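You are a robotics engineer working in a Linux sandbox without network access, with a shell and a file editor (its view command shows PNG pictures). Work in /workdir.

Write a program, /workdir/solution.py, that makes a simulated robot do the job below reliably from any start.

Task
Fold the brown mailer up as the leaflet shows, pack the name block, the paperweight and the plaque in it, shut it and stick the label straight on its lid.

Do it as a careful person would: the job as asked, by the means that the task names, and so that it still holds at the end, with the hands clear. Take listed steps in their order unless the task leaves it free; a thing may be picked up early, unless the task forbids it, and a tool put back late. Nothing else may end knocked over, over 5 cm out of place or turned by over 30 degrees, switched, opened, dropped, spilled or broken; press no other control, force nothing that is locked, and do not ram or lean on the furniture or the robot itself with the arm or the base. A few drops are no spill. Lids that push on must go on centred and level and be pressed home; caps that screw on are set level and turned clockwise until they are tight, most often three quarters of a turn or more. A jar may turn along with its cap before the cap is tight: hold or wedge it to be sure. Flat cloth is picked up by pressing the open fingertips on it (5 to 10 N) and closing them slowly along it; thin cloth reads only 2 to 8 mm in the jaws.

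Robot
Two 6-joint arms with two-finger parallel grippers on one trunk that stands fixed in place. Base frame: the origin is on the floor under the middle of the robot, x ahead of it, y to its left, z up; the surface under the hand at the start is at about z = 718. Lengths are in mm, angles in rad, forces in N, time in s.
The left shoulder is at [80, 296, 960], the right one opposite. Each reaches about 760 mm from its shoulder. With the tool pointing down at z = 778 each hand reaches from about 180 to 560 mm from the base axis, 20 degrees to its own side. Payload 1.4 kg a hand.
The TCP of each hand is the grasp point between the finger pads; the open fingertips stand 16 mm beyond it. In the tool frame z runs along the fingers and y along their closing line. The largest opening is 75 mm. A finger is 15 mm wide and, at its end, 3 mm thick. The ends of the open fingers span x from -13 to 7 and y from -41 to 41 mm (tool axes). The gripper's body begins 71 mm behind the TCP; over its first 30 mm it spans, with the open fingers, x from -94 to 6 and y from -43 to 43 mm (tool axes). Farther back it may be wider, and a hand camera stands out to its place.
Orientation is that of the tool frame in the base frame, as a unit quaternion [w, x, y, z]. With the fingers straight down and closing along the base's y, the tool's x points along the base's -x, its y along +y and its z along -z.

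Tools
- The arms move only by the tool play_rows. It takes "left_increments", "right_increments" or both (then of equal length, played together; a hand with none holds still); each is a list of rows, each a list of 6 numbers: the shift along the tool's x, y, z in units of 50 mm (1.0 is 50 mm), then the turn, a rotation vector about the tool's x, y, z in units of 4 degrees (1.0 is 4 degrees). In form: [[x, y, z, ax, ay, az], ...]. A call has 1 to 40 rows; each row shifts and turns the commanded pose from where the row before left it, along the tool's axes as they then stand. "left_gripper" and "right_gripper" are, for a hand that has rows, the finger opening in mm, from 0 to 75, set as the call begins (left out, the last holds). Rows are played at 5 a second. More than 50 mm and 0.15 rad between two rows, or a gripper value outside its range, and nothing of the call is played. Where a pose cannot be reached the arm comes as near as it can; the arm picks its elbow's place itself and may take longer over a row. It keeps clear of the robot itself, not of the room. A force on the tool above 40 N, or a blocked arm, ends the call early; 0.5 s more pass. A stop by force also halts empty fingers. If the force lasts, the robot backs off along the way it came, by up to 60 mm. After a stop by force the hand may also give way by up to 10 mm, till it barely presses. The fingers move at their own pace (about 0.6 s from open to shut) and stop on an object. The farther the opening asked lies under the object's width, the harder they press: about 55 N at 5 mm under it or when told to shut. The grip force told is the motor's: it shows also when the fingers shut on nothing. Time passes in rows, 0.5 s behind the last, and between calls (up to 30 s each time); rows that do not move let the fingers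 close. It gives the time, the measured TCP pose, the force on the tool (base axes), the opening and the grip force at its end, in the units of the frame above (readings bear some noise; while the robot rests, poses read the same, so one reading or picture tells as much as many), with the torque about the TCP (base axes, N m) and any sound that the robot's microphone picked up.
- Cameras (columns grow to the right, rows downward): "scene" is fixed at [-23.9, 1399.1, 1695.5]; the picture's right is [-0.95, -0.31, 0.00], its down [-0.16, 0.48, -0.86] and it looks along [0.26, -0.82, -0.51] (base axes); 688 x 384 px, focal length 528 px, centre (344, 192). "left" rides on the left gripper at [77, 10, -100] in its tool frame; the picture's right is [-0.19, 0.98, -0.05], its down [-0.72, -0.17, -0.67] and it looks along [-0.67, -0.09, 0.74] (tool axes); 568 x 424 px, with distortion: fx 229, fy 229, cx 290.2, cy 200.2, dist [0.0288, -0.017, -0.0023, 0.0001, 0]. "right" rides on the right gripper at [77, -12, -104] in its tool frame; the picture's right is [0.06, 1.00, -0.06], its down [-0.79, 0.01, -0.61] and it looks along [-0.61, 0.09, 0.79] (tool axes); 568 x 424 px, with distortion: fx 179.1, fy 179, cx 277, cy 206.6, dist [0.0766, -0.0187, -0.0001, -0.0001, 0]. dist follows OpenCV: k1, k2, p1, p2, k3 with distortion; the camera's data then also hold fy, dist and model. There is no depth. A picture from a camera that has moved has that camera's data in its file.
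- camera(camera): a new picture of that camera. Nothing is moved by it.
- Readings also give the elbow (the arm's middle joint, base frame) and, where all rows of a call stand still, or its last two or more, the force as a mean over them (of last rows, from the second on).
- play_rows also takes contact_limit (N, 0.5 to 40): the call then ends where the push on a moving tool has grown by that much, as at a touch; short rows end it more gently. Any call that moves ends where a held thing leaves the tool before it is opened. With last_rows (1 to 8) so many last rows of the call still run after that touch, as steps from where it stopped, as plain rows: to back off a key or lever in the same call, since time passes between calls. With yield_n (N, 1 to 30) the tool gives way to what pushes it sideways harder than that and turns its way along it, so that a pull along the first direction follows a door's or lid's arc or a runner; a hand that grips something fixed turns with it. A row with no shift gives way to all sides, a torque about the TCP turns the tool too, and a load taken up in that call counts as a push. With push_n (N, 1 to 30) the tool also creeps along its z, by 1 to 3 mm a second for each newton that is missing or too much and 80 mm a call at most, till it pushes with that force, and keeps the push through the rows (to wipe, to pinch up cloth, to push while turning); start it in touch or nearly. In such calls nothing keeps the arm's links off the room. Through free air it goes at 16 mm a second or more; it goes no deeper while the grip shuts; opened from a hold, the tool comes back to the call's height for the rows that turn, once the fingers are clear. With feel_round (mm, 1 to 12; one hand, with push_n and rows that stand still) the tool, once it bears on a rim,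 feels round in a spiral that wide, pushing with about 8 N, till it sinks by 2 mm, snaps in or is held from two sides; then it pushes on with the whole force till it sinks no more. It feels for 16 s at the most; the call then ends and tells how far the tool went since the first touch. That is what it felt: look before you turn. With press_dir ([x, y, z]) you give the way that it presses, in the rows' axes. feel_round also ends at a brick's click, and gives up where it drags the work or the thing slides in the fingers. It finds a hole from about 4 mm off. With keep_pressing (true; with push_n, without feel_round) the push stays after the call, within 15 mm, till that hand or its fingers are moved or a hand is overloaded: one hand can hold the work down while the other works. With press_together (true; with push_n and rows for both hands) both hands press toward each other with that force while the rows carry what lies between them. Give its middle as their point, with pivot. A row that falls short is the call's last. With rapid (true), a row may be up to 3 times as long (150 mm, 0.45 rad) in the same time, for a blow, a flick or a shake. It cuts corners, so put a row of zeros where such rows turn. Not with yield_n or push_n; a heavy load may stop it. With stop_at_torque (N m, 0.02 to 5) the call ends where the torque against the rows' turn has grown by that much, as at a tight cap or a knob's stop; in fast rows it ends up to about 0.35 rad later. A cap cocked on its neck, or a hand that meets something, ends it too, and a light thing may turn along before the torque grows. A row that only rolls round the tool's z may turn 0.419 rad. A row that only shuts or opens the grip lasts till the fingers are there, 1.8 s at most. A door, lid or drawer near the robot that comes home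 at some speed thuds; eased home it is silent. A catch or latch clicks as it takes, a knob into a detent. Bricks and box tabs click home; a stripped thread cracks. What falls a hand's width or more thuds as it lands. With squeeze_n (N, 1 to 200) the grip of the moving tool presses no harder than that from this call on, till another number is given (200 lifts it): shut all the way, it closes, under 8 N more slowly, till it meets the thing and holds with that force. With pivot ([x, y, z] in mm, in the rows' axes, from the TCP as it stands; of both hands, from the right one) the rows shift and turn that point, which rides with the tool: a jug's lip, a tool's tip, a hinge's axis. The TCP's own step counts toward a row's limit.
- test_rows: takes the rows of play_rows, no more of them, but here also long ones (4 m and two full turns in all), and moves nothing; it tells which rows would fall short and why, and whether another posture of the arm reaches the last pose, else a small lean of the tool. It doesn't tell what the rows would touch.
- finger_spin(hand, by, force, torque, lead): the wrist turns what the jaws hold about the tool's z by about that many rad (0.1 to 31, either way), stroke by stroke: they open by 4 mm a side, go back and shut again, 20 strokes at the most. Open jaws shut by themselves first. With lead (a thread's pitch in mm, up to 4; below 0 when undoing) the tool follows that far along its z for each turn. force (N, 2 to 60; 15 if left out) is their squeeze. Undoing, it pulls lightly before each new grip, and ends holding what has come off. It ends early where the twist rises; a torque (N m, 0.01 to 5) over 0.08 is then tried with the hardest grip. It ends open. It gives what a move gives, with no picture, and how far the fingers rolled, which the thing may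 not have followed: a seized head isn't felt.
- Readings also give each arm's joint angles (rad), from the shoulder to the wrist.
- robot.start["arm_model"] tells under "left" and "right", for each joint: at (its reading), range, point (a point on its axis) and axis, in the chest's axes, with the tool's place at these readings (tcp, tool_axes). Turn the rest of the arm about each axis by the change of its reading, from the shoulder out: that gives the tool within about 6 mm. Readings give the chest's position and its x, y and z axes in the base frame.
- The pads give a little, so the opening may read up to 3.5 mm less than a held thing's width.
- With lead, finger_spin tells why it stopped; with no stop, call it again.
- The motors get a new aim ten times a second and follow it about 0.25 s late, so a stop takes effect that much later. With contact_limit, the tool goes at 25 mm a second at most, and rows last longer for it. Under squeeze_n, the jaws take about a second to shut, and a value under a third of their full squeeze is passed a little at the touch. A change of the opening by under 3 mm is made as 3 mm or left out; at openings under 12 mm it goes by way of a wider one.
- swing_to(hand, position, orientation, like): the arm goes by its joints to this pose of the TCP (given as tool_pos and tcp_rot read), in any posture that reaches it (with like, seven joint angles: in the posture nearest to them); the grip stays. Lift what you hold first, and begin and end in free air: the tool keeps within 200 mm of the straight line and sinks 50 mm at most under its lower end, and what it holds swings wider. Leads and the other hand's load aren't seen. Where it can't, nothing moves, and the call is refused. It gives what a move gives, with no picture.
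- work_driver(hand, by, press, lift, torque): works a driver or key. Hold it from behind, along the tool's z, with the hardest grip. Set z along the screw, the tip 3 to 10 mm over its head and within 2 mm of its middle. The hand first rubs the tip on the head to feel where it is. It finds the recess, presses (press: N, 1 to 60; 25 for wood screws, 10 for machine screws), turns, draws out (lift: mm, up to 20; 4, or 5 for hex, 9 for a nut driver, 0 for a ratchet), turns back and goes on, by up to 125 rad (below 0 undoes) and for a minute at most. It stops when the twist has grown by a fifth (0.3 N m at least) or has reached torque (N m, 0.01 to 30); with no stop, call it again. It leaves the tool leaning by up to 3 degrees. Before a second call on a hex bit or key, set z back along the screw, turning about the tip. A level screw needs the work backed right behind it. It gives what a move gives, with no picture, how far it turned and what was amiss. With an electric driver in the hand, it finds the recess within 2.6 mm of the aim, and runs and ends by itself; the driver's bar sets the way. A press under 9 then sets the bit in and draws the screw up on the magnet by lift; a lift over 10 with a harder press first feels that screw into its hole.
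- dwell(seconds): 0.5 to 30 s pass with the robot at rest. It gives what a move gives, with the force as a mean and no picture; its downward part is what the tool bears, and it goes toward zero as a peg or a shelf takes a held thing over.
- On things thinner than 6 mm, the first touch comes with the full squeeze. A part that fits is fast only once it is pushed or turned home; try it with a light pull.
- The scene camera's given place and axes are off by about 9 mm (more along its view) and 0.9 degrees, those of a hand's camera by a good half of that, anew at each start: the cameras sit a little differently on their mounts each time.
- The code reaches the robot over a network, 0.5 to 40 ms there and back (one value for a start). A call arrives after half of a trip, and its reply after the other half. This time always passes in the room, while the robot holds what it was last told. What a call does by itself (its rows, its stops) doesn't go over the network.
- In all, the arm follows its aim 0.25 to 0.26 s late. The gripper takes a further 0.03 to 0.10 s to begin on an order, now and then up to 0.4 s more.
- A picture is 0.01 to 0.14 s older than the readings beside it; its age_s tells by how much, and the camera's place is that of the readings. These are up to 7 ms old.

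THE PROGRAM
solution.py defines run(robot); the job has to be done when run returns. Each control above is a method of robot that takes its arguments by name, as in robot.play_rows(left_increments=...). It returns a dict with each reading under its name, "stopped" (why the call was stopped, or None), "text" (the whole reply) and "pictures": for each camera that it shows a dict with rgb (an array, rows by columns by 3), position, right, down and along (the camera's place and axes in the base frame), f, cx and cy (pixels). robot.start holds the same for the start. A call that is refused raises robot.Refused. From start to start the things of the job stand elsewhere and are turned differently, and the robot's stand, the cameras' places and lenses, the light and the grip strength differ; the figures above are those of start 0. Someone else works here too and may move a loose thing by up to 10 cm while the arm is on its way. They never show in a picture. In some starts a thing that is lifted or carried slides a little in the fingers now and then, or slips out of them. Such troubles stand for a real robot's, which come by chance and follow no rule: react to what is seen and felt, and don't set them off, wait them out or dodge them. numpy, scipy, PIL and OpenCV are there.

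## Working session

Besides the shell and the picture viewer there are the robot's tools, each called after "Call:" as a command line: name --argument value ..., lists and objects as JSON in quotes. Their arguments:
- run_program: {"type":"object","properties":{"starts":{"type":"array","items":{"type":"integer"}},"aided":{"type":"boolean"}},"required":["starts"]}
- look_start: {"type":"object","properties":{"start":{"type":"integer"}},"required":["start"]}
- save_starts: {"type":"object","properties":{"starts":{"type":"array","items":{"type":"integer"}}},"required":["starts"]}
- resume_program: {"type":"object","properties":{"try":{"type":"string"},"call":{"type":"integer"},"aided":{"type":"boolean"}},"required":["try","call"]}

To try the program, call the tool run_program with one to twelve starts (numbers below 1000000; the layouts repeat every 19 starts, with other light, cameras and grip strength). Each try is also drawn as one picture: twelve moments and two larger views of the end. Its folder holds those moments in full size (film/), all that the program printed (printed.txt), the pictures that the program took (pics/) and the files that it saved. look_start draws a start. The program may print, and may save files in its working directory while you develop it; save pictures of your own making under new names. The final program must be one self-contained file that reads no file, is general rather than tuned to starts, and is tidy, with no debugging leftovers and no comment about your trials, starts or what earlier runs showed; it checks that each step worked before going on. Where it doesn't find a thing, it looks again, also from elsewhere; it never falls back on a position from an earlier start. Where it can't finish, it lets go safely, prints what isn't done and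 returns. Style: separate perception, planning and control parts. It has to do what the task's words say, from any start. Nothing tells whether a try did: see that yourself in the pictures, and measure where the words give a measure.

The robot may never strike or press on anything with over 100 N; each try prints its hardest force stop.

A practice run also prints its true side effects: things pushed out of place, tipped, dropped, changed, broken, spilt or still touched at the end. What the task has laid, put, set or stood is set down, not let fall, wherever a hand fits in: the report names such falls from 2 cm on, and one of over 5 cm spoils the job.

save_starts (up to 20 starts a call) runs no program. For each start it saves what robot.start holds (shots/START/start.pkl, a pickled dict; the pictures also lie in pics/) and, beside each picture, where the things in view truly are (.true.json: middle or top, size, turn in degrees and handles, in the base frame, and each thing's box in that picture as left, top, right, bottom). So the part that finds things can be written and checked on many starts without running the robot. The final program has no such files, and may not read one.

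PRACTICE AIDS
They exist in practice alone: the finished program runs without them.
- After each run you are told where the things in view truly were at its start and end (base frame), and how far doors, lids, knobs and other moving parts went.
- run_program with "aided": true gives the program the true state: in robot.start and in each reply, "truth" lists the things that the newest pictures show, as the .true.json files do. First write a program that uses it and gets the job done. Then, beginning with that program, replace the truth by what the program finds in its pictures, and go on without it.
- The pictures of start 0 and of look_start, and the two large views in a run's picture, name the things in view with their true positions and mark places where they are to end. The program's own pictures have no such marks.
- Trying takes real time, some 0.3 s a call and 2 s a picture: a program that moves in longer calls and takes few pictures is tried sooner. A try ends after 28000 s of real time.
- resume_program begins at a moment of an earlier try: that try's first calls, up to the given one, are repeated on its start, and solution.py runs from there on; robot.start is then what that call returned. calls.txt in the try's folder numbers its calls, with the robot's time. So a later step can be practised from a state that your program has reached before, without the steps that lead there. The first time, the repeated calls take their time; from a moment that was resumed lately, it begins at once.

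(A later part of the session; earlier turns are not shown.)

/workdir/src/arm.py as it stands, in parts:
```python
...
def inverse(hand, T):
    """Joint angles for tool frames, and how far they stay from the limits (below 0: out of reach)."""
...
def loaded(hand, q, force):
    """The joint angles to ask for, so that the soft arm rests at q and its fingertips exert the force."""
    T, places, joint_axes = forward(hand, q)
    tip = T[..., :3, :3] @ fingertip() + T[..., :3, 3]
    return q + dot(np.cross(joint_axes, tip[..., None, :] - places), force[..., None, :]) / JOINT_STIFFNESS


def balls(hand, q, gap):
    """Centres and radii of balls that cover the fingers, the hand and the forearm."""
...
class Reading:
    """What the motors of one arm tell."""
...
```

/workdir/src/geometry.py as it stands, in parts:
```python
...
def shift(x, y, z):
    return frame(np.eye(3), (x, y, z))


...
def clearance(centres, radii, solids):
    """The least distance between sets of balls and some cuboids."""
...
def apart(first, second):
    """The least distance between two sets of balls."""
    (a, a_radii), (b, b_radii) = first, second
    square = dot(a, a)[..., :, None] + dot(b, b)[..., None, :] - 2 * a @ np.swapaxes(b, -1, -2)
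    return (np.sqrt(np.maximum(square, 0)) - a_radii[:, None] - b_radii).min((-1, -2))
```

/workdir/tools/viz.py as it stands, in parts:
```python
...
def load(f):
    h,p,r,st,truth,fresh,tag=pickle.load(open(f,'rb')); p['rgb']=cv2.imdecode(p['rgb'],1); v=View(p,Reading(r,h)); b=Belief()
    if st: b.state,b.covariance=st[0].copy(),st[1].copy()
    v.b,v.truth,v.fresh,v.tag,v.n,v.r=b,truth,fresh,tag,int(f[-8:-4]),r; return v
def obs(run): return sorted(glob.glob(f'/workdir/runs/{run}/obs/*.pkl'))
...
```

```bash
cd /workdir; cat > tools/f.sh <<'E'
#!/bin/bash
# f.sh run from to
awk -v a=$2 -v b=$3 '$1>=a && $1<=b' /workdir/runs/$1/fine.txt | sed 's/ pl  / /'
E
chmod +x tools/f.sh; tools/f.sh 085_start41 47 88; echo; tools/f.sh 085_start45 47 78
```

```text
47 l[-39,25,34] d[1,-5,3] F[-6,-1,1] g0
49 l[-41,28,-2] d[-1,-2,-4] F[-1,0,26] g0
50 r[-5,-359,282] d[-2,-1,2] F[-2,1,-1] g40
51 r[-41,-94,32] d[-1,2,1] F[0,-1,1] g40
53 r[-42,-94,0] d[-2,0,-1] F[1,-2,6] g40
54 l[-41,23,-1] d[-1,-7,-3] F[-2,10,24] g0 r[-41,-82,3] d[-1,6,2] F[-4,-16,1] g41
55 l[-42,23,-1] d[-2,-7,-3] F[1,9,25] g0 r[-25,-16,47] d[15,65,20] F[0,-1,0] g40
56 l[-41,27,-2] d[-1,-2,-3] F[-2,1,22] g0 r[-42,-99,15] d[-2,1,1] F[2,3,-2] g40
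57 r[-42,-99,15] d[-2,1,1] F[2,3,-2] g40
58 r[-44,-105,80] d[-4,0,1] F[0,0,-1] g40
59 l[-40,25,3] d[0,-4,2] F[7,1,-1] g0
60 l[-41,37,65] d[-1,-3,1] F[0,0,-1] g0
61 sw 
62 sw 
63 l[-50,51,142] d[1,0,-1] F[5,-1,1] g75
65 r[-4,-90,167] d[1,1,1] F[3,2,0] g75
67 r[-4,-360,281] d[-2,-1,1] F[-1,1,-2] g75
68 l[-50,52,142] d[1,1,-1] F[4,0,0] g0
69 l[-39,30,33] d[1,0,1] F[-2,0,1] g0
71 l[-47,31,-4] d[-7,1,-5] F[0,2,27] g0
72 r[-5,-360,281] d[-2,-2,1] F[-2,0,-3] g40
73 r[-41,-95,31] d[-1,1,0] F[-2,-2,1] g40
75 r[-40,-94,0] d[0,0,-1] F[1,1,8] g40
76 l[-47,26,-2] d[-7,-4,-4] F[-2,10,27] g0 r[-41,-83,1] d[-1,5,1] F[-1,-14,4] g41
77 l[-46,26,-3] d[-6,-4,-4] F[-1,11,28] g0 r[-41,-76,28] d[-1,5,1] F[-1,-12,0] g41 f29
78 l[-46,30,-3] d[-6,1,-5] F[-1,2,27] g0 r[-40,-100,15] d[0,0,0] F[2,3,-1] g40 f9
79 r[-39,-97,34] d[1,1,0] F[0,2,1] g40
81 r[-41,-96,4] d[-1,0,-1] F[1,0,13] g40
82 l[-46,28,-2] d[-6,-2,-4] F[-2,7,26] g0 r[-39,-83,7] d[1,6,2] F[0,-6,1] g41
83 l[-46,29,-3] d[-6,-1,-5] F[0,5,28] g0 r[-37,-63,56] d[3,-1,-2] F[4,0,-4] g40 f59
84 l[-46,30,-4] d[-6,0,-5] F[0,4,27] g0 r[-42,-99,35] d[-2,-2,-1] F[2,2,-3] g40 f26
85 r[-42,-99,35] d[-2,-2,-1] F[2,3,-1] g40
86 r[-41,-110,100] d[-2,-1,2] F[-1,0,-2] g40
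87 l[-39,28,4] d[2,-3,2] F[-4,0,2] g0
88 l[-52,40,62] d[-1,-1,0] F[5,-2,-1] g0

48 r[40,33,-3] d[0,3,-4] F[-2,0,25] g0
49 l[-93,-326,288] d[1,-2,1] F[0,-1,0] g40
50 l[40,-97,32] d[0,0,1] F[0,0,2] g40
52 l[41,-95,0] d[1,0,-1] F[-3,1,9] g40
53 l[40,-82,2] d[0,6,2] F[0,-17,7] g41 r[39,28,-2] d[-1,-2,-3] F[1,8,24] g0
54 l[29,-8,52] d[-11,73,24] F[0,0,-1] g40 r[40,27,-2] d[0,-3,-3] F[2,10,25] g0
55 l[42,-100,17] d[2,1,2] F[-1,3,-2] g40 r[40,31,-3] d[0,1,-4] F[-3,1,25] g0
56 l[42,-100,17] d[2,1,2] F[-1,2,-1] g40
57 l[42,-107,82] d[2,-2,2] F[0,-1,-2] g40
58 r[39,29,2] d[-1,-1,1] F[-6,2,1] g0
59 r[42,40,65] d[2,0,0] F[-5,1,-1] g0
60 sw 
61 sw 
62 l[16,-35,128] d[-1,3,2] F[-1,4,-1] g75
64 r[121,67,171] d[-2,-4,1] F[-2,1,1] g75
66 l[-95,-326,289] d[0,-2,1] F[-1,0,1] g75
67 r[121,68,170] d[-1,-4,1] F[2,0,0] g0
68 r[39,30,33] d[-1,0,2] F[0,0,1] g0
70 r[46,29,-4] d[6,-1,-5] F[2,1,27] g0
71 l[-94,-326,288] d[1,-2,1] F[1,-1,-1] g40
72 l[42,-95,31] d[2,1,0] F[0,0,1] g40
74 l[42,-95,0] d[2,0,-1] F[-1,-2,11] g40
75 l[39,-82,3] d[-1,6,3] F[3,-17,1] g41 r[46,25,-2] d[6,-5,-3] F[0,8,24] g0
76 l[26,-11,49] d[-14,70,21] F[0,1,-1] g40 r[46,25,-2] d[6,-5,-3] F[2,9,25] g0 f3
77 l[42,-99,14] d[2,2,0] F[-2,2,-1] g40 r[45,29,-3] d[5,-1,-4] F[1,2,25] g0
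78 l[42,-99,14] d[2,2,0] F[0,2,-2] g40
```

```bash
cd /workdir; tools/f.sh 085_start46 76 87; echo; tools/f.sh 085_start46 104 110; echo; tools/f.sh 085_start46 130 139; echo; tools/f.sh 085_start41 101 103;echo; tools/f.sh 085_start48 154 160; echo; tools/f.sh 085_start43 331 356
```

```text
76 r[10,250,37] d[0,-1,1] F[0,0,2] g40
78 r[9,249,6] d[-1,0,0] F[-1,1,15] g39
79 l[9,-37,-3] d[-1,1,-4] F[-1,-4,17] g0 r[9,245,7] d[0,3,0] F[0,10,12] g40
80 l[9,-37,-3] d[-1,0,-4] F[0,-3,18] g0 r[9,186,129] d[-1,-13,4] F[-1,0,-3] g40
81 l[9,-39,-3] d[-1,-1,-5] F[0,-1,19] g0 r[12,250,60] d[2,2,-2] F[0,0,-1] g40
82 r[9,280,28] d[-1,1,0] F[2,0,2] g0
83 r[15,228,23] d[2,-3,2] F[1,1,2] g0 y61
84 r[12,100,164] d[1,-3,1] F[0,0,-2] g0
85 r[10,13,31] d[0,-7,-1] F[2,4,1] g0
86 dw 
87 r[13,171,61] d[1,0,-1] F[-2,-2,-2] g0

104 r[13,249,6] d[1,1,0] F[1,2,12] g40
105 l[12,-37,-2] d[2,2,-3] F[-3,-2,17] g0 r[13,245,7] d[1,4,0] F[1,10,12] g40
106 l[12,-36,-2] d[2,2,-3] F[-3,-1,17] g0 r[12,186,129] d[1,-13,4] F[0,0,-2] g40
107 l[11,-39,-2] d[1,-1,-3] F[-2,1,17] g0 r[13,251,60] d[1,3,-1] F[-4,-1,-2] g40
108 r[13,281,29] d[0,2,1] F[2,-1,3] g0
109 r[14,228,24] d[2,-1,2] F[0,0,2] g0
110 r[11,99,166] d[0,-2,3] F[-1,-1,0] g0

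130 r[8,250,5] d[-1,1,0] F[1,1,12] g40
131 l[8,-36,-3] d[-1,1,-4] F[1,-3,18] g0 r[9,245,5] d[0,3,0] F[0,11,12] g41
132 l[8,-36,-3] d[-1,1,-4] F[0,-2,17] g0 r[8,198,123] d[0,-1,-1] F[1,4,0] g40 b14 l27 t5
133 l[8,-37,-3] d[-1,0,-4] F[-4,-2,19] g0 r[9,250,59] d[1,2,-1] F[-2,-1,-1] g40 b0 l6 t0
134 r[7,281,25] d[-2,2,-1] F[4,0,2] g0
135 r[9,229,20] d[0,1,-1] F[-2,2,-2] g0 b4 l14
136 r[9,103,159] d[0,1,0] F[3,4,0] g0 b54 l24 tilt2
137 r[10,15,35] d[0,-5,4] F[3,6,10] g0 b137 l13 t-2 rbe-4 y97 tilt0
138 dw  rbe-6
139 r[13,173,60] d[1,2,-2] F[-2,-2,-4] g0 b82 l24 rbe-1

101 l[-7,248,7] d[0,-1,0] F[-4,-1,12] g40
102 l[-7,238,8] d[0,-3,1] F[-1,7,6] g40 r[-9,-39,-1] d[1,-1,-3] F[-2,-7,19] g0
103 l[-17,182,123] d[-9,-17,-3] F[5,2,0] g40 r[-9,-39,-1] d[1,-1,-3] F[0,-2,16] g0

154 r[7,247,6] d[-1,-1,0] F[-2,1,13] g39
155 l[9,-36,-1] d[-1,1,-2] F[0,-5,15] g0 r[8,243,7] d[0,1,0] F[-1,10,10] g40
156 l[9,-37,-1] d[-1,1,-2] F[0,-3,17] g0 r[12,187,128] d[3,-12,2] F[1,0,-2] g40
157 l[9,-37,-1] d[-1,0,-3] F[-1,0,16] g0 r[8,248,63] d[0,-1,1] F[3,-1,1] g40
158 r[6,279,29] d[-2,-1,1] F[3,-1,1] g0
159 r[11,228,23] d[-2,-2,1] F[-2,1,-2] g0 y53
160 r[11,99,165] d[0,-3,2] F[-1,-1,-1] g0

331 l[-87,25,81] d[-2,-1,-1] F[-2,-5,0] g24 b52 l39 tilt11
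333 l[-87,31,14] d[-2,3,-1] F[0,0,2] g24 x417 tilt18
334 l[-85,31,13] d[-1,2,-1] F[0,0,0] g2 lbe90 y86
335 l[-83,18,8] d[0,1,-1] F[0,-1,9] g2 b74 x415 tilt0
336 l[-86,19,11] d[0,4,1] F[1,2,1] g2 b72 y84
337 l[-85,16,10] d[0,1,0] F[0,1,-1] g24 b62 lbe84
338 l[-85,4,16] d[0,1,-1] F[1,1,-2] g24
339 l[-84,5,17] d[2,1,0] F[0,1,1] g2 lfe91
340 l[-83,9,3] d[-2,-9,-5] F[-2,-6,16] g2 f93 b60 lbe81 lo2 x405 y87 yaw-87
341 l[-84,10,3] d[-2,-9,-6] F[-1,-4,15] g1
342 r[429,-162,282] d[-1,-2,0] F[0,2,2] g40
343 r[193,-29,36] d[-2,0,3] F[2,-2,1] g40
345 r[192,-27,3] d[-2,-1,0] F[-1,2,12] g40
346 l[-80,9,3] d[2,-9,-5] F[-6,-4,10] g1 r[183,-28,4] d[-4,-1,1] F[7,2,4] g40
347 l[-80,9,3] d[2,-8,-5] F[-4,-2,8] g1 r[141,-23,89] d[-13,2,2] F[1,0,-2] g40
348 l[-82,10,3] d[0,-7,-5] F[-1,-1,5] g1 r[193,-30,45] d[-1,-2,1] F[-2,5,-2] g40 x407
349 r[225,-30,40] d[0,0,2] F[-1,-3,2] g0
350 r[129,-27,94] d[-5,-2,4] F[0,1,-1] g0
351 r[95,3,103] d[-8,3,5] F[2,-2,-1] g0
352 r[81,-5,40] d[3,-6,-3] F[-1,-1,1] g50
353 r[81,-5,31] d[3,-6,-3] F[0,0,1] g38
354 r[83,-5,20] d[3,-7,-2] F[0,0,1] g27
355 r[87,-3,14] d[2,-4,-1] F[-1,0,2] g16
356 r[86,-2,13] d[0,-3,-1] F[-1,0,2] g6
```

```bash
cd /workdir; cat src/belief.py src/sight.py
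```

```text
from sight import *

# ======================================================================================================
# Perception: the errors of the arms, the mailer's place and its folds, in one Kalman filter
# ======================================================================================================

# For each arm: 6 joint offsets, 4 sags, shift and turn of its base, shift and turn of its camera.
ARM_MEAN = np.r_[np.zeros(6), .03, .15, .4, .6, np.zeros(12)]
ARM_SPREAD = np.r_[.7, 1, 1, 1.7, 1.7, 1.7, .05, .1, .2, .3, 5, 5, 5, .8, 1, .5, 4.5, 4.5, 5.5, .6, .6, .6]
JITTER_SPREAD = np.r_[.35, .35, .35, .12, .12, .12]
ARM = {'left': np.arange(16), 'right': np.arange(22, 38)}
MOUNT = {'left': np.arange(16, 22), 'right': np.arange(38, 44)}
BOX, FOLDS, JITTER, STATES = np.arange(44, 50), np.arange(50, 66), np.arange(66, 72), 72
PLACE = BOX[[0, 1, 5]]
TWIST_UNITS = np.array([1, 1, 1, DEG, DEG, DEG])
LINK_WEIGHTS = 9.8e-3 * np.array([1.3, 1, .4, .35, .7])
TABLE_HEIGHT = 720


def error_twists(hand, q):
    """How each error of an arm moves its tool."""
    T, places, joint_axes = forward(hand, q)
    masses = np.array([places[1:3].mean(0), places[2:4].mean(0), *places[4:], apply(T, [-44, 0, -110])])
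    sag = [np.cross(LINK_WEIGHTS[j - 1:] @ (masses[j - 1:] - places[j]), -Z) @ joint_axes[j]
           for j in range(1, 5)]
    joints = np.c_[np.cross(joint_axes, T[:3, 3] - places), joint_axes] * DEG
    base = np.c_[np.cross(np.eye(3), T[:3, 3] - places[0]), np.eye(3)] * DEG
    return np.vstack([joints, joints[1:5] * np.c_[sag], np.eye(3, 6), base])


Outline = namedtuple('Outline', 'panel point pixel normal width on_card')


def outline(view, camera, frames):
    """The mailer's edges as a camera should see them."""
    eye = camera[:3, 3]
    cut = EDGE_BEYOND < 0
    panel, point, normal = EDGE_PANEL[cut], EDGE_POINT[cut], EDGE_NORMAL[cut]
    facing = np.sign(dot(eye - folded(frames, panel, point), frames[panel, :3, 2]))[:, None] * Z
    point = point + HALF_CARD * facing
    pixel, ahead, beyond, below = (view.project(camera, folded(frames, panel, point + offset))
                                   for offset in (0, np.cross(Z, normal), normal, -2 * HALF_CARD * facing))
    across = square_to(ahead - pixel, beyond - pixel)
    depth = np.min([card_depth(frames, eye, folded(frames, panel, point + out * normal), panel)
                    for out in (4, 7)], 0)
    shown = view.contains(pixel) & (depth > 1.02)
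    width = np.maximum(dot(below - pixel, across), 0)
    return Outline(*(a[shown] for a in (panel, point, pixel, across, width, depth < 9)))


class Belief:
    def __init__(self):
        self.state = np.r_[ARM_MEAN, ARM_MEAN, 0, 0, TABLE_HEIGHT, np.zeros(25)]
        self.covariance = np.diag(np.r_[ARM_SPREAD, ARM_SPREAD, 50, 50, 8, .01, .01, 20, [.01] * 22] ** 2)

    def reset(self, which, value, spread):
        self.state[which] = value
        self.covariance[which, :] = self.covariance[:, which] = 0
        self.covariance[which, which] = np.square(spread)

    def doubt(self, which, spread):
        self.covariance[which, which] += np.square(spread)

    def expect_folds(self, angles):
        for name, angle in angles.items():
            self.reset([FOLDS[HINGES.index(name)]], angle, 20)

    @property
    def box(self):
        x, y, z, roll, pitch, yaw = self.state[BOX]
        return frame(rot([roll * DEG, pitch * DEG, 0]) @ turn(2, yaw * DEG), (x, y, z))

    @property
    def angles(self):
        return dict(zip(HINGES, self.state[FOLDS]))

    @property
    def table(self):
        return self.state[BOX[2]] - HALF_CARD

    def tool(self, reading):
        """Where the tool truly is."""
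        return nudged(reading.pose, self.state[ARM[reading.hand]] @ error_twists(reading.hand, reading.joints))

    def joints_for(self, hand, T):
        """The joint readings at which the tool truly is at T."""
        q = inverse(hand, T)[0]
        for _ in range(2):
            q = inverse(hand, nudged(T, -self.state[ARM[hand]] @ error_twists(hand, q)))[0]
        return q

    def mount(self, view):
        return nudged(view.mount, self.state[MOUNT[view.hand]] * TWIST_UNITS)

    def camera(self, view):
        return nudged(self.tool(view.reading), self.state[JITTER] * TWIST_UNITS) @ self.mount(view)

    def see_fingertips(self, view):
        for side in (-1, 1):
            pixel = find_fingertip(view, self.mount(view), side)
            if pixel is None:
                continue
            tip = np.array([5.1, side * (view.reading.gap / 2 + 1.7), 15.7])
            expected = view.project(self.mount(view), tip)
            H = np.zeros((2, STATES))
            H[:, MOUNT[view.hand]] = np.transpose([view.project(nudged(self.mount(view), step), tip) - expected
                                                   for step in np.diag(TWIST_UNITS) / 10]) * 10
            weight = np.linalg.inv(H @ self.covariance @ H.T + .25 * np.eye(2))
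            if (pixel - expected) @ weight @ (pixel - expected) < 20:
                gain = self.covariance @ H.T @ weight
                self.state += gain @ (pixel - expected)
                self.covariance -= gain @ H @ self.covariance

    def sensitivity(self, view, frames, panels, points, slopes):
        """How the state moves points of the mailer in a picture, given their slopes in px/mm."""
        tool, eye = self.tool(view.reading), self.camera(view)[:3, 3]
        H = np.zeros((len(points), STATES))
        by_tool = -np.c_[slopes, np.cross(points - tool[:3, 3], slopes)]
        H[:, ARM[view.hand]] = by_tool @ error_twists(view.hand, view.reading.joints).T
        H[:, MOUNT[view.hand]] = -np.c_[slopes @ tool[:3, :3],
                                        np.cross(points - eye, slopes) @ tool[:3, :3] * DEG]
        H[:, JITTER] = by_tool * TWIST_UNITS
        H[:, BOX] = np.c_[slopes, np.cross(points - self.box[:3, 3], slopes) * DEG]
        for i, (hinge, T) in enumerate(zip(HINGES, frames[1:])):
            levers = np.cross(points - apply(T, PANELS[hinge].hinge), slopes)
            H[:, FOLDS[i]] = MOVED_BY[panels, i] * (levers @ T[:3, :3] @ np.cross(PANELS[hinge].outward, Z)) * DEG
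        return H

    def see_mailer(self, view, guess=None, reaches=(12, 6, 3, 3), least=25):
        """Fits the state to the mailer's edges in a picture. Gives the number of edges that agree."""
        self.reset(JITTER, 0, JITTER_SPREAD)
        prior, certainty = self.state.copy(), np.linalg.inv(self.covariance)
        if guess is not None:
            self.state[PLACE] = guess
        agreeing = 0
        for reach in reaches:
            edges = outline(view, self.camera(view), panel_frames(self.box, self.angles))
            agreeing = 0
            if len(edges.panel) < least:
                break
            offsets, misfit, near, far = find_edges(view, edges.pixel, edges.normal, edges.width, reach)
            allowed = (warmth(near) - warmth(far) > .2) & ~is_dark(near) & ~is_dark(far) & ~edges.on_card[:, None]
            offset, found = best_edges(offsets, misfit, allowed & (far.mean(-1) > near.mean(-1) - .9))
            if found.sum() < least:
                break
            panels, points, normals = edges.panel[found], edges.point[found], edges.normal[found]
            targets = edges.pixel[found] + normals * offset[found, None]
            for scale in np.maximum(.7, reach * .5 * .7 ** np.arange(6)):
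                camera, frames = self.camera(view), panel_frames(self.box, self.angles)
                world = folded(frames, panels, points)
                pixels = view.project(camera, world)
                errors = dot(pixels - targets, normals)
                slopes = np.transpose([dot(view.project(camera, world + axis / 10) - pixels, normals) * 10
                                       for axis in (X, Y, Z)])
                H = self.sensitivity(view, frames, panels, world, slopes)
                weighted = H.T / (.6 * (1 + (errors / scale) ** 2)) ** 2
                information = certainty + weighted @ H
                self.state -= np.linalg.solve(information, weighted @ errors + certainty @ (self.state - prior))
            agreeing = int((abs(errors) < 1).sum()) if (abs(errors) < 1).mean() > .6 else 0
        if agreeing < least:
            self.state = prior
            return 0
        self.covariance = np.linalg.inv(information)
        self.reset(JITTER, 0, JITTER_SPREAD)
        return agreeing

    def seek_mailer(self, view, places):
        """The one of these places (x, y, yaw) at which the mailer's shape suits the picture best."""
        camera, frames = self.camera(view), panel_frames(np.eye(4), self.angles)
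        panels = EDGE_PANEL[EDGE_BEYOND < 0][::3]
        beside = folded(frames, panels, (EDGE_POINT + 16 * EDGE_NORMAL)[EDGE_BEYOND < 0][::3])
        beside = beside[card_depth(frames, apply(inv(self.box), camera[:3, 3]), beside, panels) == 9]
        on = folded(frames, FACE_PANEL, FACE_POINT)[::7]
        card = cv2.GaussianBlur(view.card, (0, 0), 3)

        def share(points, some):
            return sample(card, view.project(camera, apply(level(some, self.box[2, 3]), points))).mean(1)

        places = places.reshape(-1, 3)
        scores = np.concatenate([share(on, some) - share(beside, some) / 2
                                 for some in np.array_split(places, len(places) // 2000 + 1)])
        return places[scores.argmax()], scores.max()

    def refind_mailer(self, view, reach, swing):
        best = self.state[PLACE]
        for span, turning in ((reach, swing), (reach / 4, swing / 3)):
            steps = np.linspace(-span, span, 11)
            best, _ = self.seek_mailer(view, best + grid(steps, steps, np.linspace(-turning, turning, 7)))
        return self.see_mailer(view, best)

    def discover_mailer(self, views):
        """Finds the flat blank anywhere on the table."""
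        places = grid(np.arange(160, 660, 25), np.arange(-400, 401, 25), np.arange(-180, 180, 10))
        found = [(*self.seek_mailer(view, places), view) for view in views]
        for place, _, view in sorted(found, key=lambda entry: -entry[1]):
            self.reset(PLACE, place, (60, 60, 20))
            if self.refind_mailer(view, 30, 9) > 90:
                return view
        return None
from mailer import *

# ======================================================================================================
# Perception: single pictures
# ======================================================================================================


def linear(rgb):
    """Undoes, roughly, the way in which the cameras compress bright colours."""
    return -np.log(1 - (np.clip(rgb, 0, 255) + 6) / 296)


def warmth(tone):
    return tone[..., 0] - tone[..., 2]


def is_card(tone):
    return (warmth(tone) > np.interp(tone[..., 0], [-1.5, -.5], [.6, .36])) & (tone[..., 0] > -2.8)


def is_dark(tone):
    return (tone.mean(-1) < -1.3) & ~is_card(tone)


class View:
    """A hand camera's picture; a colour's tone is its logarithm relative to the table's colour."""

    def __init__(self, picture, reading):
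        self.reading, self.hand = reading, reading.hand
        self.rgb = np.asarray(picture['rgb'], np.float32)
        self.focal = np.array([picture['f'], picture.get('fy', picture['f'])])
        self.centre = np.array([picture['cx'], picture['cy']])
        self.distortion = np.array(picture.get('dist', np.zeros(5)), float)
        R = Rotation.from_matrix(np.column_stack([picture[k] for k in ('right', 'down', 'along')]))
        self.mount = inv(reading.pose) @ frame(R.as_matrix(), picture['position'])
        smooth = cv2.GaussianBlur(self.rgb, (0, 0), .8)
        self.white = linear(np.median(smooth[smooth[..., 2] >= np.percentile(smooth[..., 2], 88)], 0))
        self.tone = self.tone_of(smooth)
        self.card = np.where(is_card(self.tone), 1, np.where(is_dark(self.tone), 0, -1)).astype(np.float32)

    def tone_of(self, rgb):
        return np.log(linear(rgb) / self.white)

    def project(self, camera, points):
        local = apply(inv(camera), points)
        x, y = (local[..., i] / np.maximum(local[..., 2], 1e-3) for i in (0, 1))
        k1, k2, p1, p2, k3 = self.distortion
        r2 = np.minimum(x * x + y * y, 3.2)
        radial = 1 + r2 * (k1 + r2 * (k2 + r2 * k3))
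        bent = np.stack([x * radial + 2 * p1 * x * y + p2 * (r2 + 2 * x * x),
                         y * radial + 2 * p2 * x * y + p1 * (r2 + 2 * y * y)], -1)
        return np.where(r2[..., None] < 3.2, bent * self.focal + self.centre, -1e3)

    def contains(self, pixels, border=6):
        return ((pixels > border) & (pixels < np.array(self.rgb.shape[1::-1]) - 1 - border)).all(-1)


def sample(image, pixels, outside=0):
    """An image's values at a two-dimensional array of places (column, row)."""
    return cv2.remap(image, pixels.astype(np.float32), None, cv2.INTER_LINEAR, borderValue=(outside,) * 3)


def square_to(along, outward):
    """Unit vectors in a picture, at right angles to the first ones and on the side of the second."""
    across = unit(along)[:, ::-1] * [1, -1]
    return across * np.sign(dot(outward, across))[:, None]


def find_edges(view, pixels, normals, widths, reach, half=4):
    """Seeks along each normal for a face, a darker cut side of the given width, and a background.

    Gives the offsets tried, the misfit at each, and the tones on the near and the far side."""
    steps = np.arange(-reach - half, reach + half + .01, .5)
    line = pixels[:, None] + normals[:, None] * (steps[:, None] + widths[:, None, None] / 2)
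    along = (normals[:, ::-1] * [-1, 1])[:, None]
    profile = np.mean([sample(view.rgb, line + k * along) for k in (-1, 0, 1)], 0)
    x = np.linspace(-half, half, 4 * half + 1) + widths[:, None] / 2
    face, beyond = special.ndtr(-x), special.ndtr(x - widths[:, None])
    basis = np.stack([face + .4 * (1 - face - beyond), beyond], 1)
    windows = np.lib.stride_tricks.sliding_window_view(profile, 4 * half + 1, 1)
    colours = windows @ np.linalg.pinv(basis)[:, None]
    misfit = (((windows - colours @ basis[:, None]) ** 2).mean((2, 3)) + 2) / (windows.var(3).mean(2) + 2)
    return steps[2 * half:-2 * half], misfit, view.tone_of(colours[..., 0]), view.tone_of(colours[..., 1])


def best_edges(offsets, misfit, allowed):
    """The offset of the best allowed edge on each line, and whether it is a clear one."""
    best = np.where(allowed, misfit, 9).argmin(1)
    lines, inner = np.arange(len(best)), np.clip(best, 1, len(offsets) - 2)
    before, here, after = (misfit[lines, inner + k] for k in (-1, 0, 1))
    between = np.clip(.5 * (before - after) / np.maximum(before - 2 * here + after, 1e-9), -1, 1)
    return offsets[inner] + between / 2, (best == inner) & allowed[lines, best] & (here < .3)


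def find_fingertip(view, mount, side):
    """The pixel of a finger's end, where it stands out against a bright ground."""
    sheet = grid([5], np.arange(-22, 22, .25) + side * (view.reading.gap / 2 + 1), np.arange(-12, 36, .25))
    sheet = sheet[0].swapaxes(0, 1)
    grey = cv2.GaussianBlur(sample(view.rgb, view.project(mount, sheet)).mean(-1), (0, 0), 1)
    dark = np.percentile(grey[:40], 5)
    ground = cv2.morphologyEx(cv2.GaussianBlur(grey, (0, 0), 3), cv2.MORPH_CLOSE, np.ones((1, 101)))
    parts = ndimage.label(grey < (dark + ground) / 2)[0]
    if np.percentile(ground[60:], 10) < dark + 45 or not parts[20].any():
        return None
    finger = parts == np.bincount(parts[20][parts[20] > 0]).argmax()
    end = np.flatnonzero(finger.sum(1) >= 3).max(initial=0)
    if not 40 < end < len(grey) - 8 or not 8 < finger[end - 12].sum() < 36:
        return None
    rows = np.arange(end - 20, end - 3)
    middle = np.polyfit(rows, [sheet[row, finger[row], 1].mean() for row in rows], 1)
    return view.project(mount, np.array([5, np.polyval(middle, end), sheet[end, 0, 2]]))


def card_depth(frames, eye, points, own):
    """Where the rays to the points first meet another panel, as a share of the way (9: nowhere)."""
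    to_panels = np.linalg.inv(frames)
    start = apply(to_panels, [eye])
    rays = apply(to_panels, points) - start
    share = -start[..., 2] / (rays[..., 2] + 1e-9)
    numbers = np.arange(len(NAMES))[:, None]
    hits = (share > 0) & (panel_at(start + rays * share[..., None]) == numbers) & (numbers != own)
    return np.where(hits, share, 9).min(0)
```

```bash
cd /workdir; export OMP_NUM_THREADS=1; python - <<'E'
import sys; sys.path.insert(0,'tools')
from viz import *
v=load(obs('085_start38')[-1])
for k in ('back','lid','right front ear','brown mailer'): print(v.truth[k])
E
grep '^>' runs/085_start39/log.txt | head -4 | cut -c1-250; tools/f.sh 085_start39 68 71;tools/f.sh 085_start39 80 83; tools/f.sh 085_start39 136 142; tail -25 runs/043_start8/printed.txt | cut -c1-170
```

```text
{'name': 'brown mailer back wall', 'centre': [416.0, -3.0, 746.0], 'moves': 'turns', 'axis': [-1.0, -0.09, 0.0], 'pivot': [415.0, 4.0, 719.0], 'now': 74.9, 'shut_open': [90.0, 0.0]}
{'name': 'brown mailer lid', 'centre': [416.0, -6.0, 824.0], 'moves': 'turns', 'axis': [-1.0, -0.09, 0.0], 'pivot': [417.0, -10.0, 772.0], 'now': 20.2, 'shut_open': [90.0, 0.0]}
{'name': 'brown mailer right front ear', 'centre': [297.0, 104.0, 745.0], 'handles': [[279.0, 102.0, 741.0]], 'moves': 'turns', 'axis': [-0.01, 0.11, 0.99], 'pivot': [321.0, 106.0, 747.0], 'now': -0.6, 'shut_open': [90.0, 0.0]}
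{'name': 'brown mailer', 'centre': [410.0, 57.0, 719.0], 'size': [176.0, 107.0, 3.0], 'yaw': -175.0, 'tilt': 0, 'foot_top_z': [718.0, 721.0]}
> 71 left hand out of reach, approached as far as the arm can: row 9 (row 9: the arm would meet the robot's body; short by 5.0 mm and 0.017 rad)
> 83 left hand out of reach, approached as far as the arm can: row 1 (row 1: the arm would meet the robot's body; short by 16.0 mm and 0.017 rad)
> 140 left hand out of reach, approached as far as the arm can: row 9 (row 9: the arm would meet the robot's body; short by 11.0 mm and 0.035 rad)
> 142 left hand out of reach, approached as far as the arm can: row 1 (row 1: the arm would meet the robot's body; short by 5.0 mm and 0.0 rad)
68 r[398,67,292] d[-1,0,-1] F[0,1,0] g75
69 l[119,0,33] d[4,0,1] F[-1,0,2] g75
71 l[115,-4,2] d[0,-3,0] F[-2,-1,20] g75
80 r[404,66,292] d[0,-2,-1] F[0,0,-2] g75
81 l[117,1,33] d[2,1,2] F[2,1,-1] g75
83 l[117,0,30] d[1,1,28] F[-4,-3,1] g75
136 r[-26,-327,293] d[-2,-1,0] F[0,0,-1] g75
137 l[-48,70,142] d[-2,3,-1] F[1,0,-1] g0
138 l[-41,30,32] d[-1,0,1] F[1,-1,2] g0
140 l[-46,31,0] d[-5,0,-1] F[-1,2,24] g0
141 l[-46,31,0] d[0,0,0] F[-1,2,24] g0
142 l[-46,31,0] d[10,-10,-62] F[-2,3,24] g0
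MARK edge 26
27 lift: r[7.9 207.3 111.1] d[2.1 2.3 -0.9] F[-0 3 -0] g40 box[-0 -0 0] 168 t0 front=17 tuck=5 lid=21 back=14
28 rest: r[13.3 248.5 52.4] d[-3.3 0.7 -1.5] F[-4 -1 -2] g40 box[-0 -0 0] 168 t0 front=17 lid=3
29 under: r[10 245.6 6.5] d[-0 -12.2 15] F[3 14 2] g0 box[1 -8 0] 169 t0 front=17 lid=5
30 f30: r[9.7 213.3 82.6] d[0.3 -1.7 4.1] F[2 2 -2] g0 box[1 -8 0] 169 t0 tuck=3 front=17 lid=18 back=14
31 f70: r[9.6 110.6 147.2] d[0.4 0.4 0.5] F[4 4 0] g0 box[1 -8 0] 169 t0 tuck=2 front=17 lid=21 back=52
32 f110: r[9.8 36 53.6] d[0.2 2 -3] F[3 6 1] g0 box[1 -8 0] 169 t0 front=17 back=99 lid=11
33 f143: r[9.5 6.5 36.8] d[0.5 8.6 -5.5] F[3 4 5] g0 box[1 -8 0] 169 t0 front=17 back=136 lid=11 tuck=1 bearR=-2 bearL=-2
35 unbend: l[12.1 -39.8 41.3] d[-2.1 1.8 -1.3] F[3 1 1] g0 r[9.7 6.6 36.3] d[0.3 8.4 -5] F[4 4 6] g0 box[1 -8 0] 169 t0 lid=3 back=136 front=17 bearR=-3 bearL=-3
36 unbend: l[11.4 -50.4 89] d[-1.4 0.4 1] F[2 1 -1] g0 r[9.7 6.6 36.3] d[0.3 8.4 -5] F[2 4 5] g0 box[1 -8 0] 169 t0 back=136 lid=-2 tuck=-2 front=17 bearR=-3 bearL=-3
37 unbend: l[10.5 -57.8 118.6] d[-0.5 2.8 1.4] F[-0 -1 -3] g0 r[9.7 6.6 36.4] d[0.3 8.4 -5.1] F[2 5 6] g0 box[1 -9 0] 169 t0 tuck=-1 back=136 lid=-9 bearR=-3 front=17 bea
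38 unbend: l[11.8 -41.8 146.3] d[-1.8 1.8 3.7] F[-5 -4 -2] g0 r[9.7 6.6 36.5] d[0.3 8.4 -5.2] F[2 4 8] g0 box[1 -9 0] 169 t0 tuck=-1 back=136 lid=-22 bearR=-3 front=17 be
39 unbend: l[9.5 -22.6 165.8] d[0.5 2.6 4.2] F[-4 -3 -1] g0 r[9.7 6.7 36.6] d[0.3 8.3 -5.3] F[1 4 8] g0 box[1 -9 0] 169 t0 tuck=-2 back=136 lid=-33 bearR=-3 front=17 bear
41 unbent: l[4.8 -124.7 117.5] d[5.2 4.7 2.5] F[7 4 0] g0 r[9.3 7.8 35.2] d[0.7 7.3 -3.9] F[2 3 5] g0 box[1 -9 0] 169 t0 back=136 lid=-15 tuck=-1 bearR=-3 front=17 bearL=
42 off: r[11.7 169.1 59.5] d[-1.7 -0.7 2.2] F[-2 -0 -2] g0 box[1 -23 0] 169 t0 lid=-15 front=17 tuck=-1 back=77 bearR=-1 bearL=-1
MARK back 42
45 pin: l[37.1 -117 6.6] d[2.9 0.4 -0.3] F[-3 -2 -1] g0 r[40.8 18.1 0.5] d[-0.8 -0.1 0.8] F[2 2 20] g0 box[-0 -0 0] 169 t0 back=77 front=17 bearR=-1 lid=-15
46 f140: l[40.8 -20.8 26.8] d[-0.8 0.9 -0.7] F[-2 -8 9] g0 r[40.6 18.5 0.3] d[-0.6 -0.5 1] F[1 1 20] g0 box[-0 -0 0] 169 t0 front=140 back=77 fearR=-8 bearR=-1 lid=-15 fe
49 off: l[40.6 -118.1 46.5] d[-0.6 0.7 1.9] F[-3 -1 -1] g0 r[38.1 19.2 37.5] d[1.9 -1.2 2.5] F[0 -0 -2] g0 box[-0 -0 0] 169 t0 back=77 bearR=-1 front=84 lid=-15 bearL=-1
MARK front 49
```

```bash
cd /workdir; export OMP_NUM_THREADS=1; python - <<'E'
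import sys; sys.path.insert(0,'tools')
from viz import *
for n in (70,82,139):
    v=load(f'runs/085_start39/obs/{n:04d}.pkl'); r=v.reading; o=Reading(v.r,'right')
    for dz in (0,-20,-35):
        T=shift(0,0,dz)@r.pose; q=inverse('left',T)[0]
        if dz==-35: q=loaded('left',q,np.array([0,0,-20.]))
        c,rad=balls('left',q,r.gap)
        d=[clearance(c[i:i+1],rad[i],TRUNK) for i in range(len(c))]
        print(n,dz,np.round(q,2).tolist(),'trunk',np.argmin(d),round(min(d)),c[np.argmin(d)],'other',round(apart((c,rad),balls('right',o.joints,75))),'cam-forearm',round(apart((c[20:22],rad[20:22]),(c[24:],rad[24:]))))
print(len(c), list(enumerate(rad)))
E
```

```text
70 0 [-1.03, 0.56, 2.09, -0.03, 0.36, 0.65] trunk 13 9 [191.1 -92.5 859.8] other 213 cam-forearm 94
70 -20 [-1.03, 0.62, 2.09, -0.1, 0.36, 0.65] trunk 13 9 [191.1 -92.5 839.8] other 218 cam-forearm 94
70 -35 [-1.03, 0.7, 2.12, -0.0, 0.31, 0.64] trunk 13 -3 [178.5 -63.5 796.8] other 243 cam-forearm 93
82 0 [-1.12, 0.7, 1.73, 0.47, 0.14, 0.63] trunk 13 2 [ 184.5 -122.7  845.3] other 152 cam-forearm 90
82 -20 [-1.12, 0.75, 1.74, 0.41, 0.14, 0.63] trunk 13 2 [ 184.5 -122.7  825.3] other 158 cam-forearm 90
82 -35 [-1.12, 0.82, 1.77, 0.4, 0.14, 0.63] trunk 13 -6 [ 176.4 -106.4  793.3] other 181 cam-forearm 90
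139 0 [-0.78, 0.51, 2.22, -0.13, 0.08, -0.67] trunk 21 14 [201.8  42.7 832.9] other 301 cam-forearm 86
139 -20 [-0.78, 0.58, 2.22, -0.2, 0.08, -0.67] trunk 21 14 [201.8  42.7 812.9] other 306 cam-forearm 86
139 -35 [-0.78, 0.66, 2.24, -0.1, 0.02, -0.64] trunk 21 -8 [180.2  71.8 790.1] other 326 cam-forearm 87
29 [(0, np.float64(6.0)), (1, np.float64(11.0)), (2, np.float64(11.0)), (3, np.float64(12.0)), (4, np.float64(15.0)), (5, np.float64(17.0)), (6, np.float64(18.0)), (7, np.float64(6.0)), (8, np.float64(11.0)), (9, np.float64(11.0)), (10, np.float64(12.0)), (11, np.float64(15.0)), (12, np.float64(17.0)), (13, np.float64(18.0)), (14, np.float64(31.0)), (15, np.float64(31.0)), (16, np.float64(31.0)), (17, np.float64(31.0)), (18, np.float64(36.0)), (19, np.float64(36.0)), (20, np.float64(16.0)), (21, np.float64(24.0)), (22, np.float64(37.0)), (23, np.float64(28.0)), (24, np.float64(48.0)), (25, np.float64(36.0)), (26, np.float64(36.0)), (27, np.float64(45.0)), (28, np.float64(55.0))]
```

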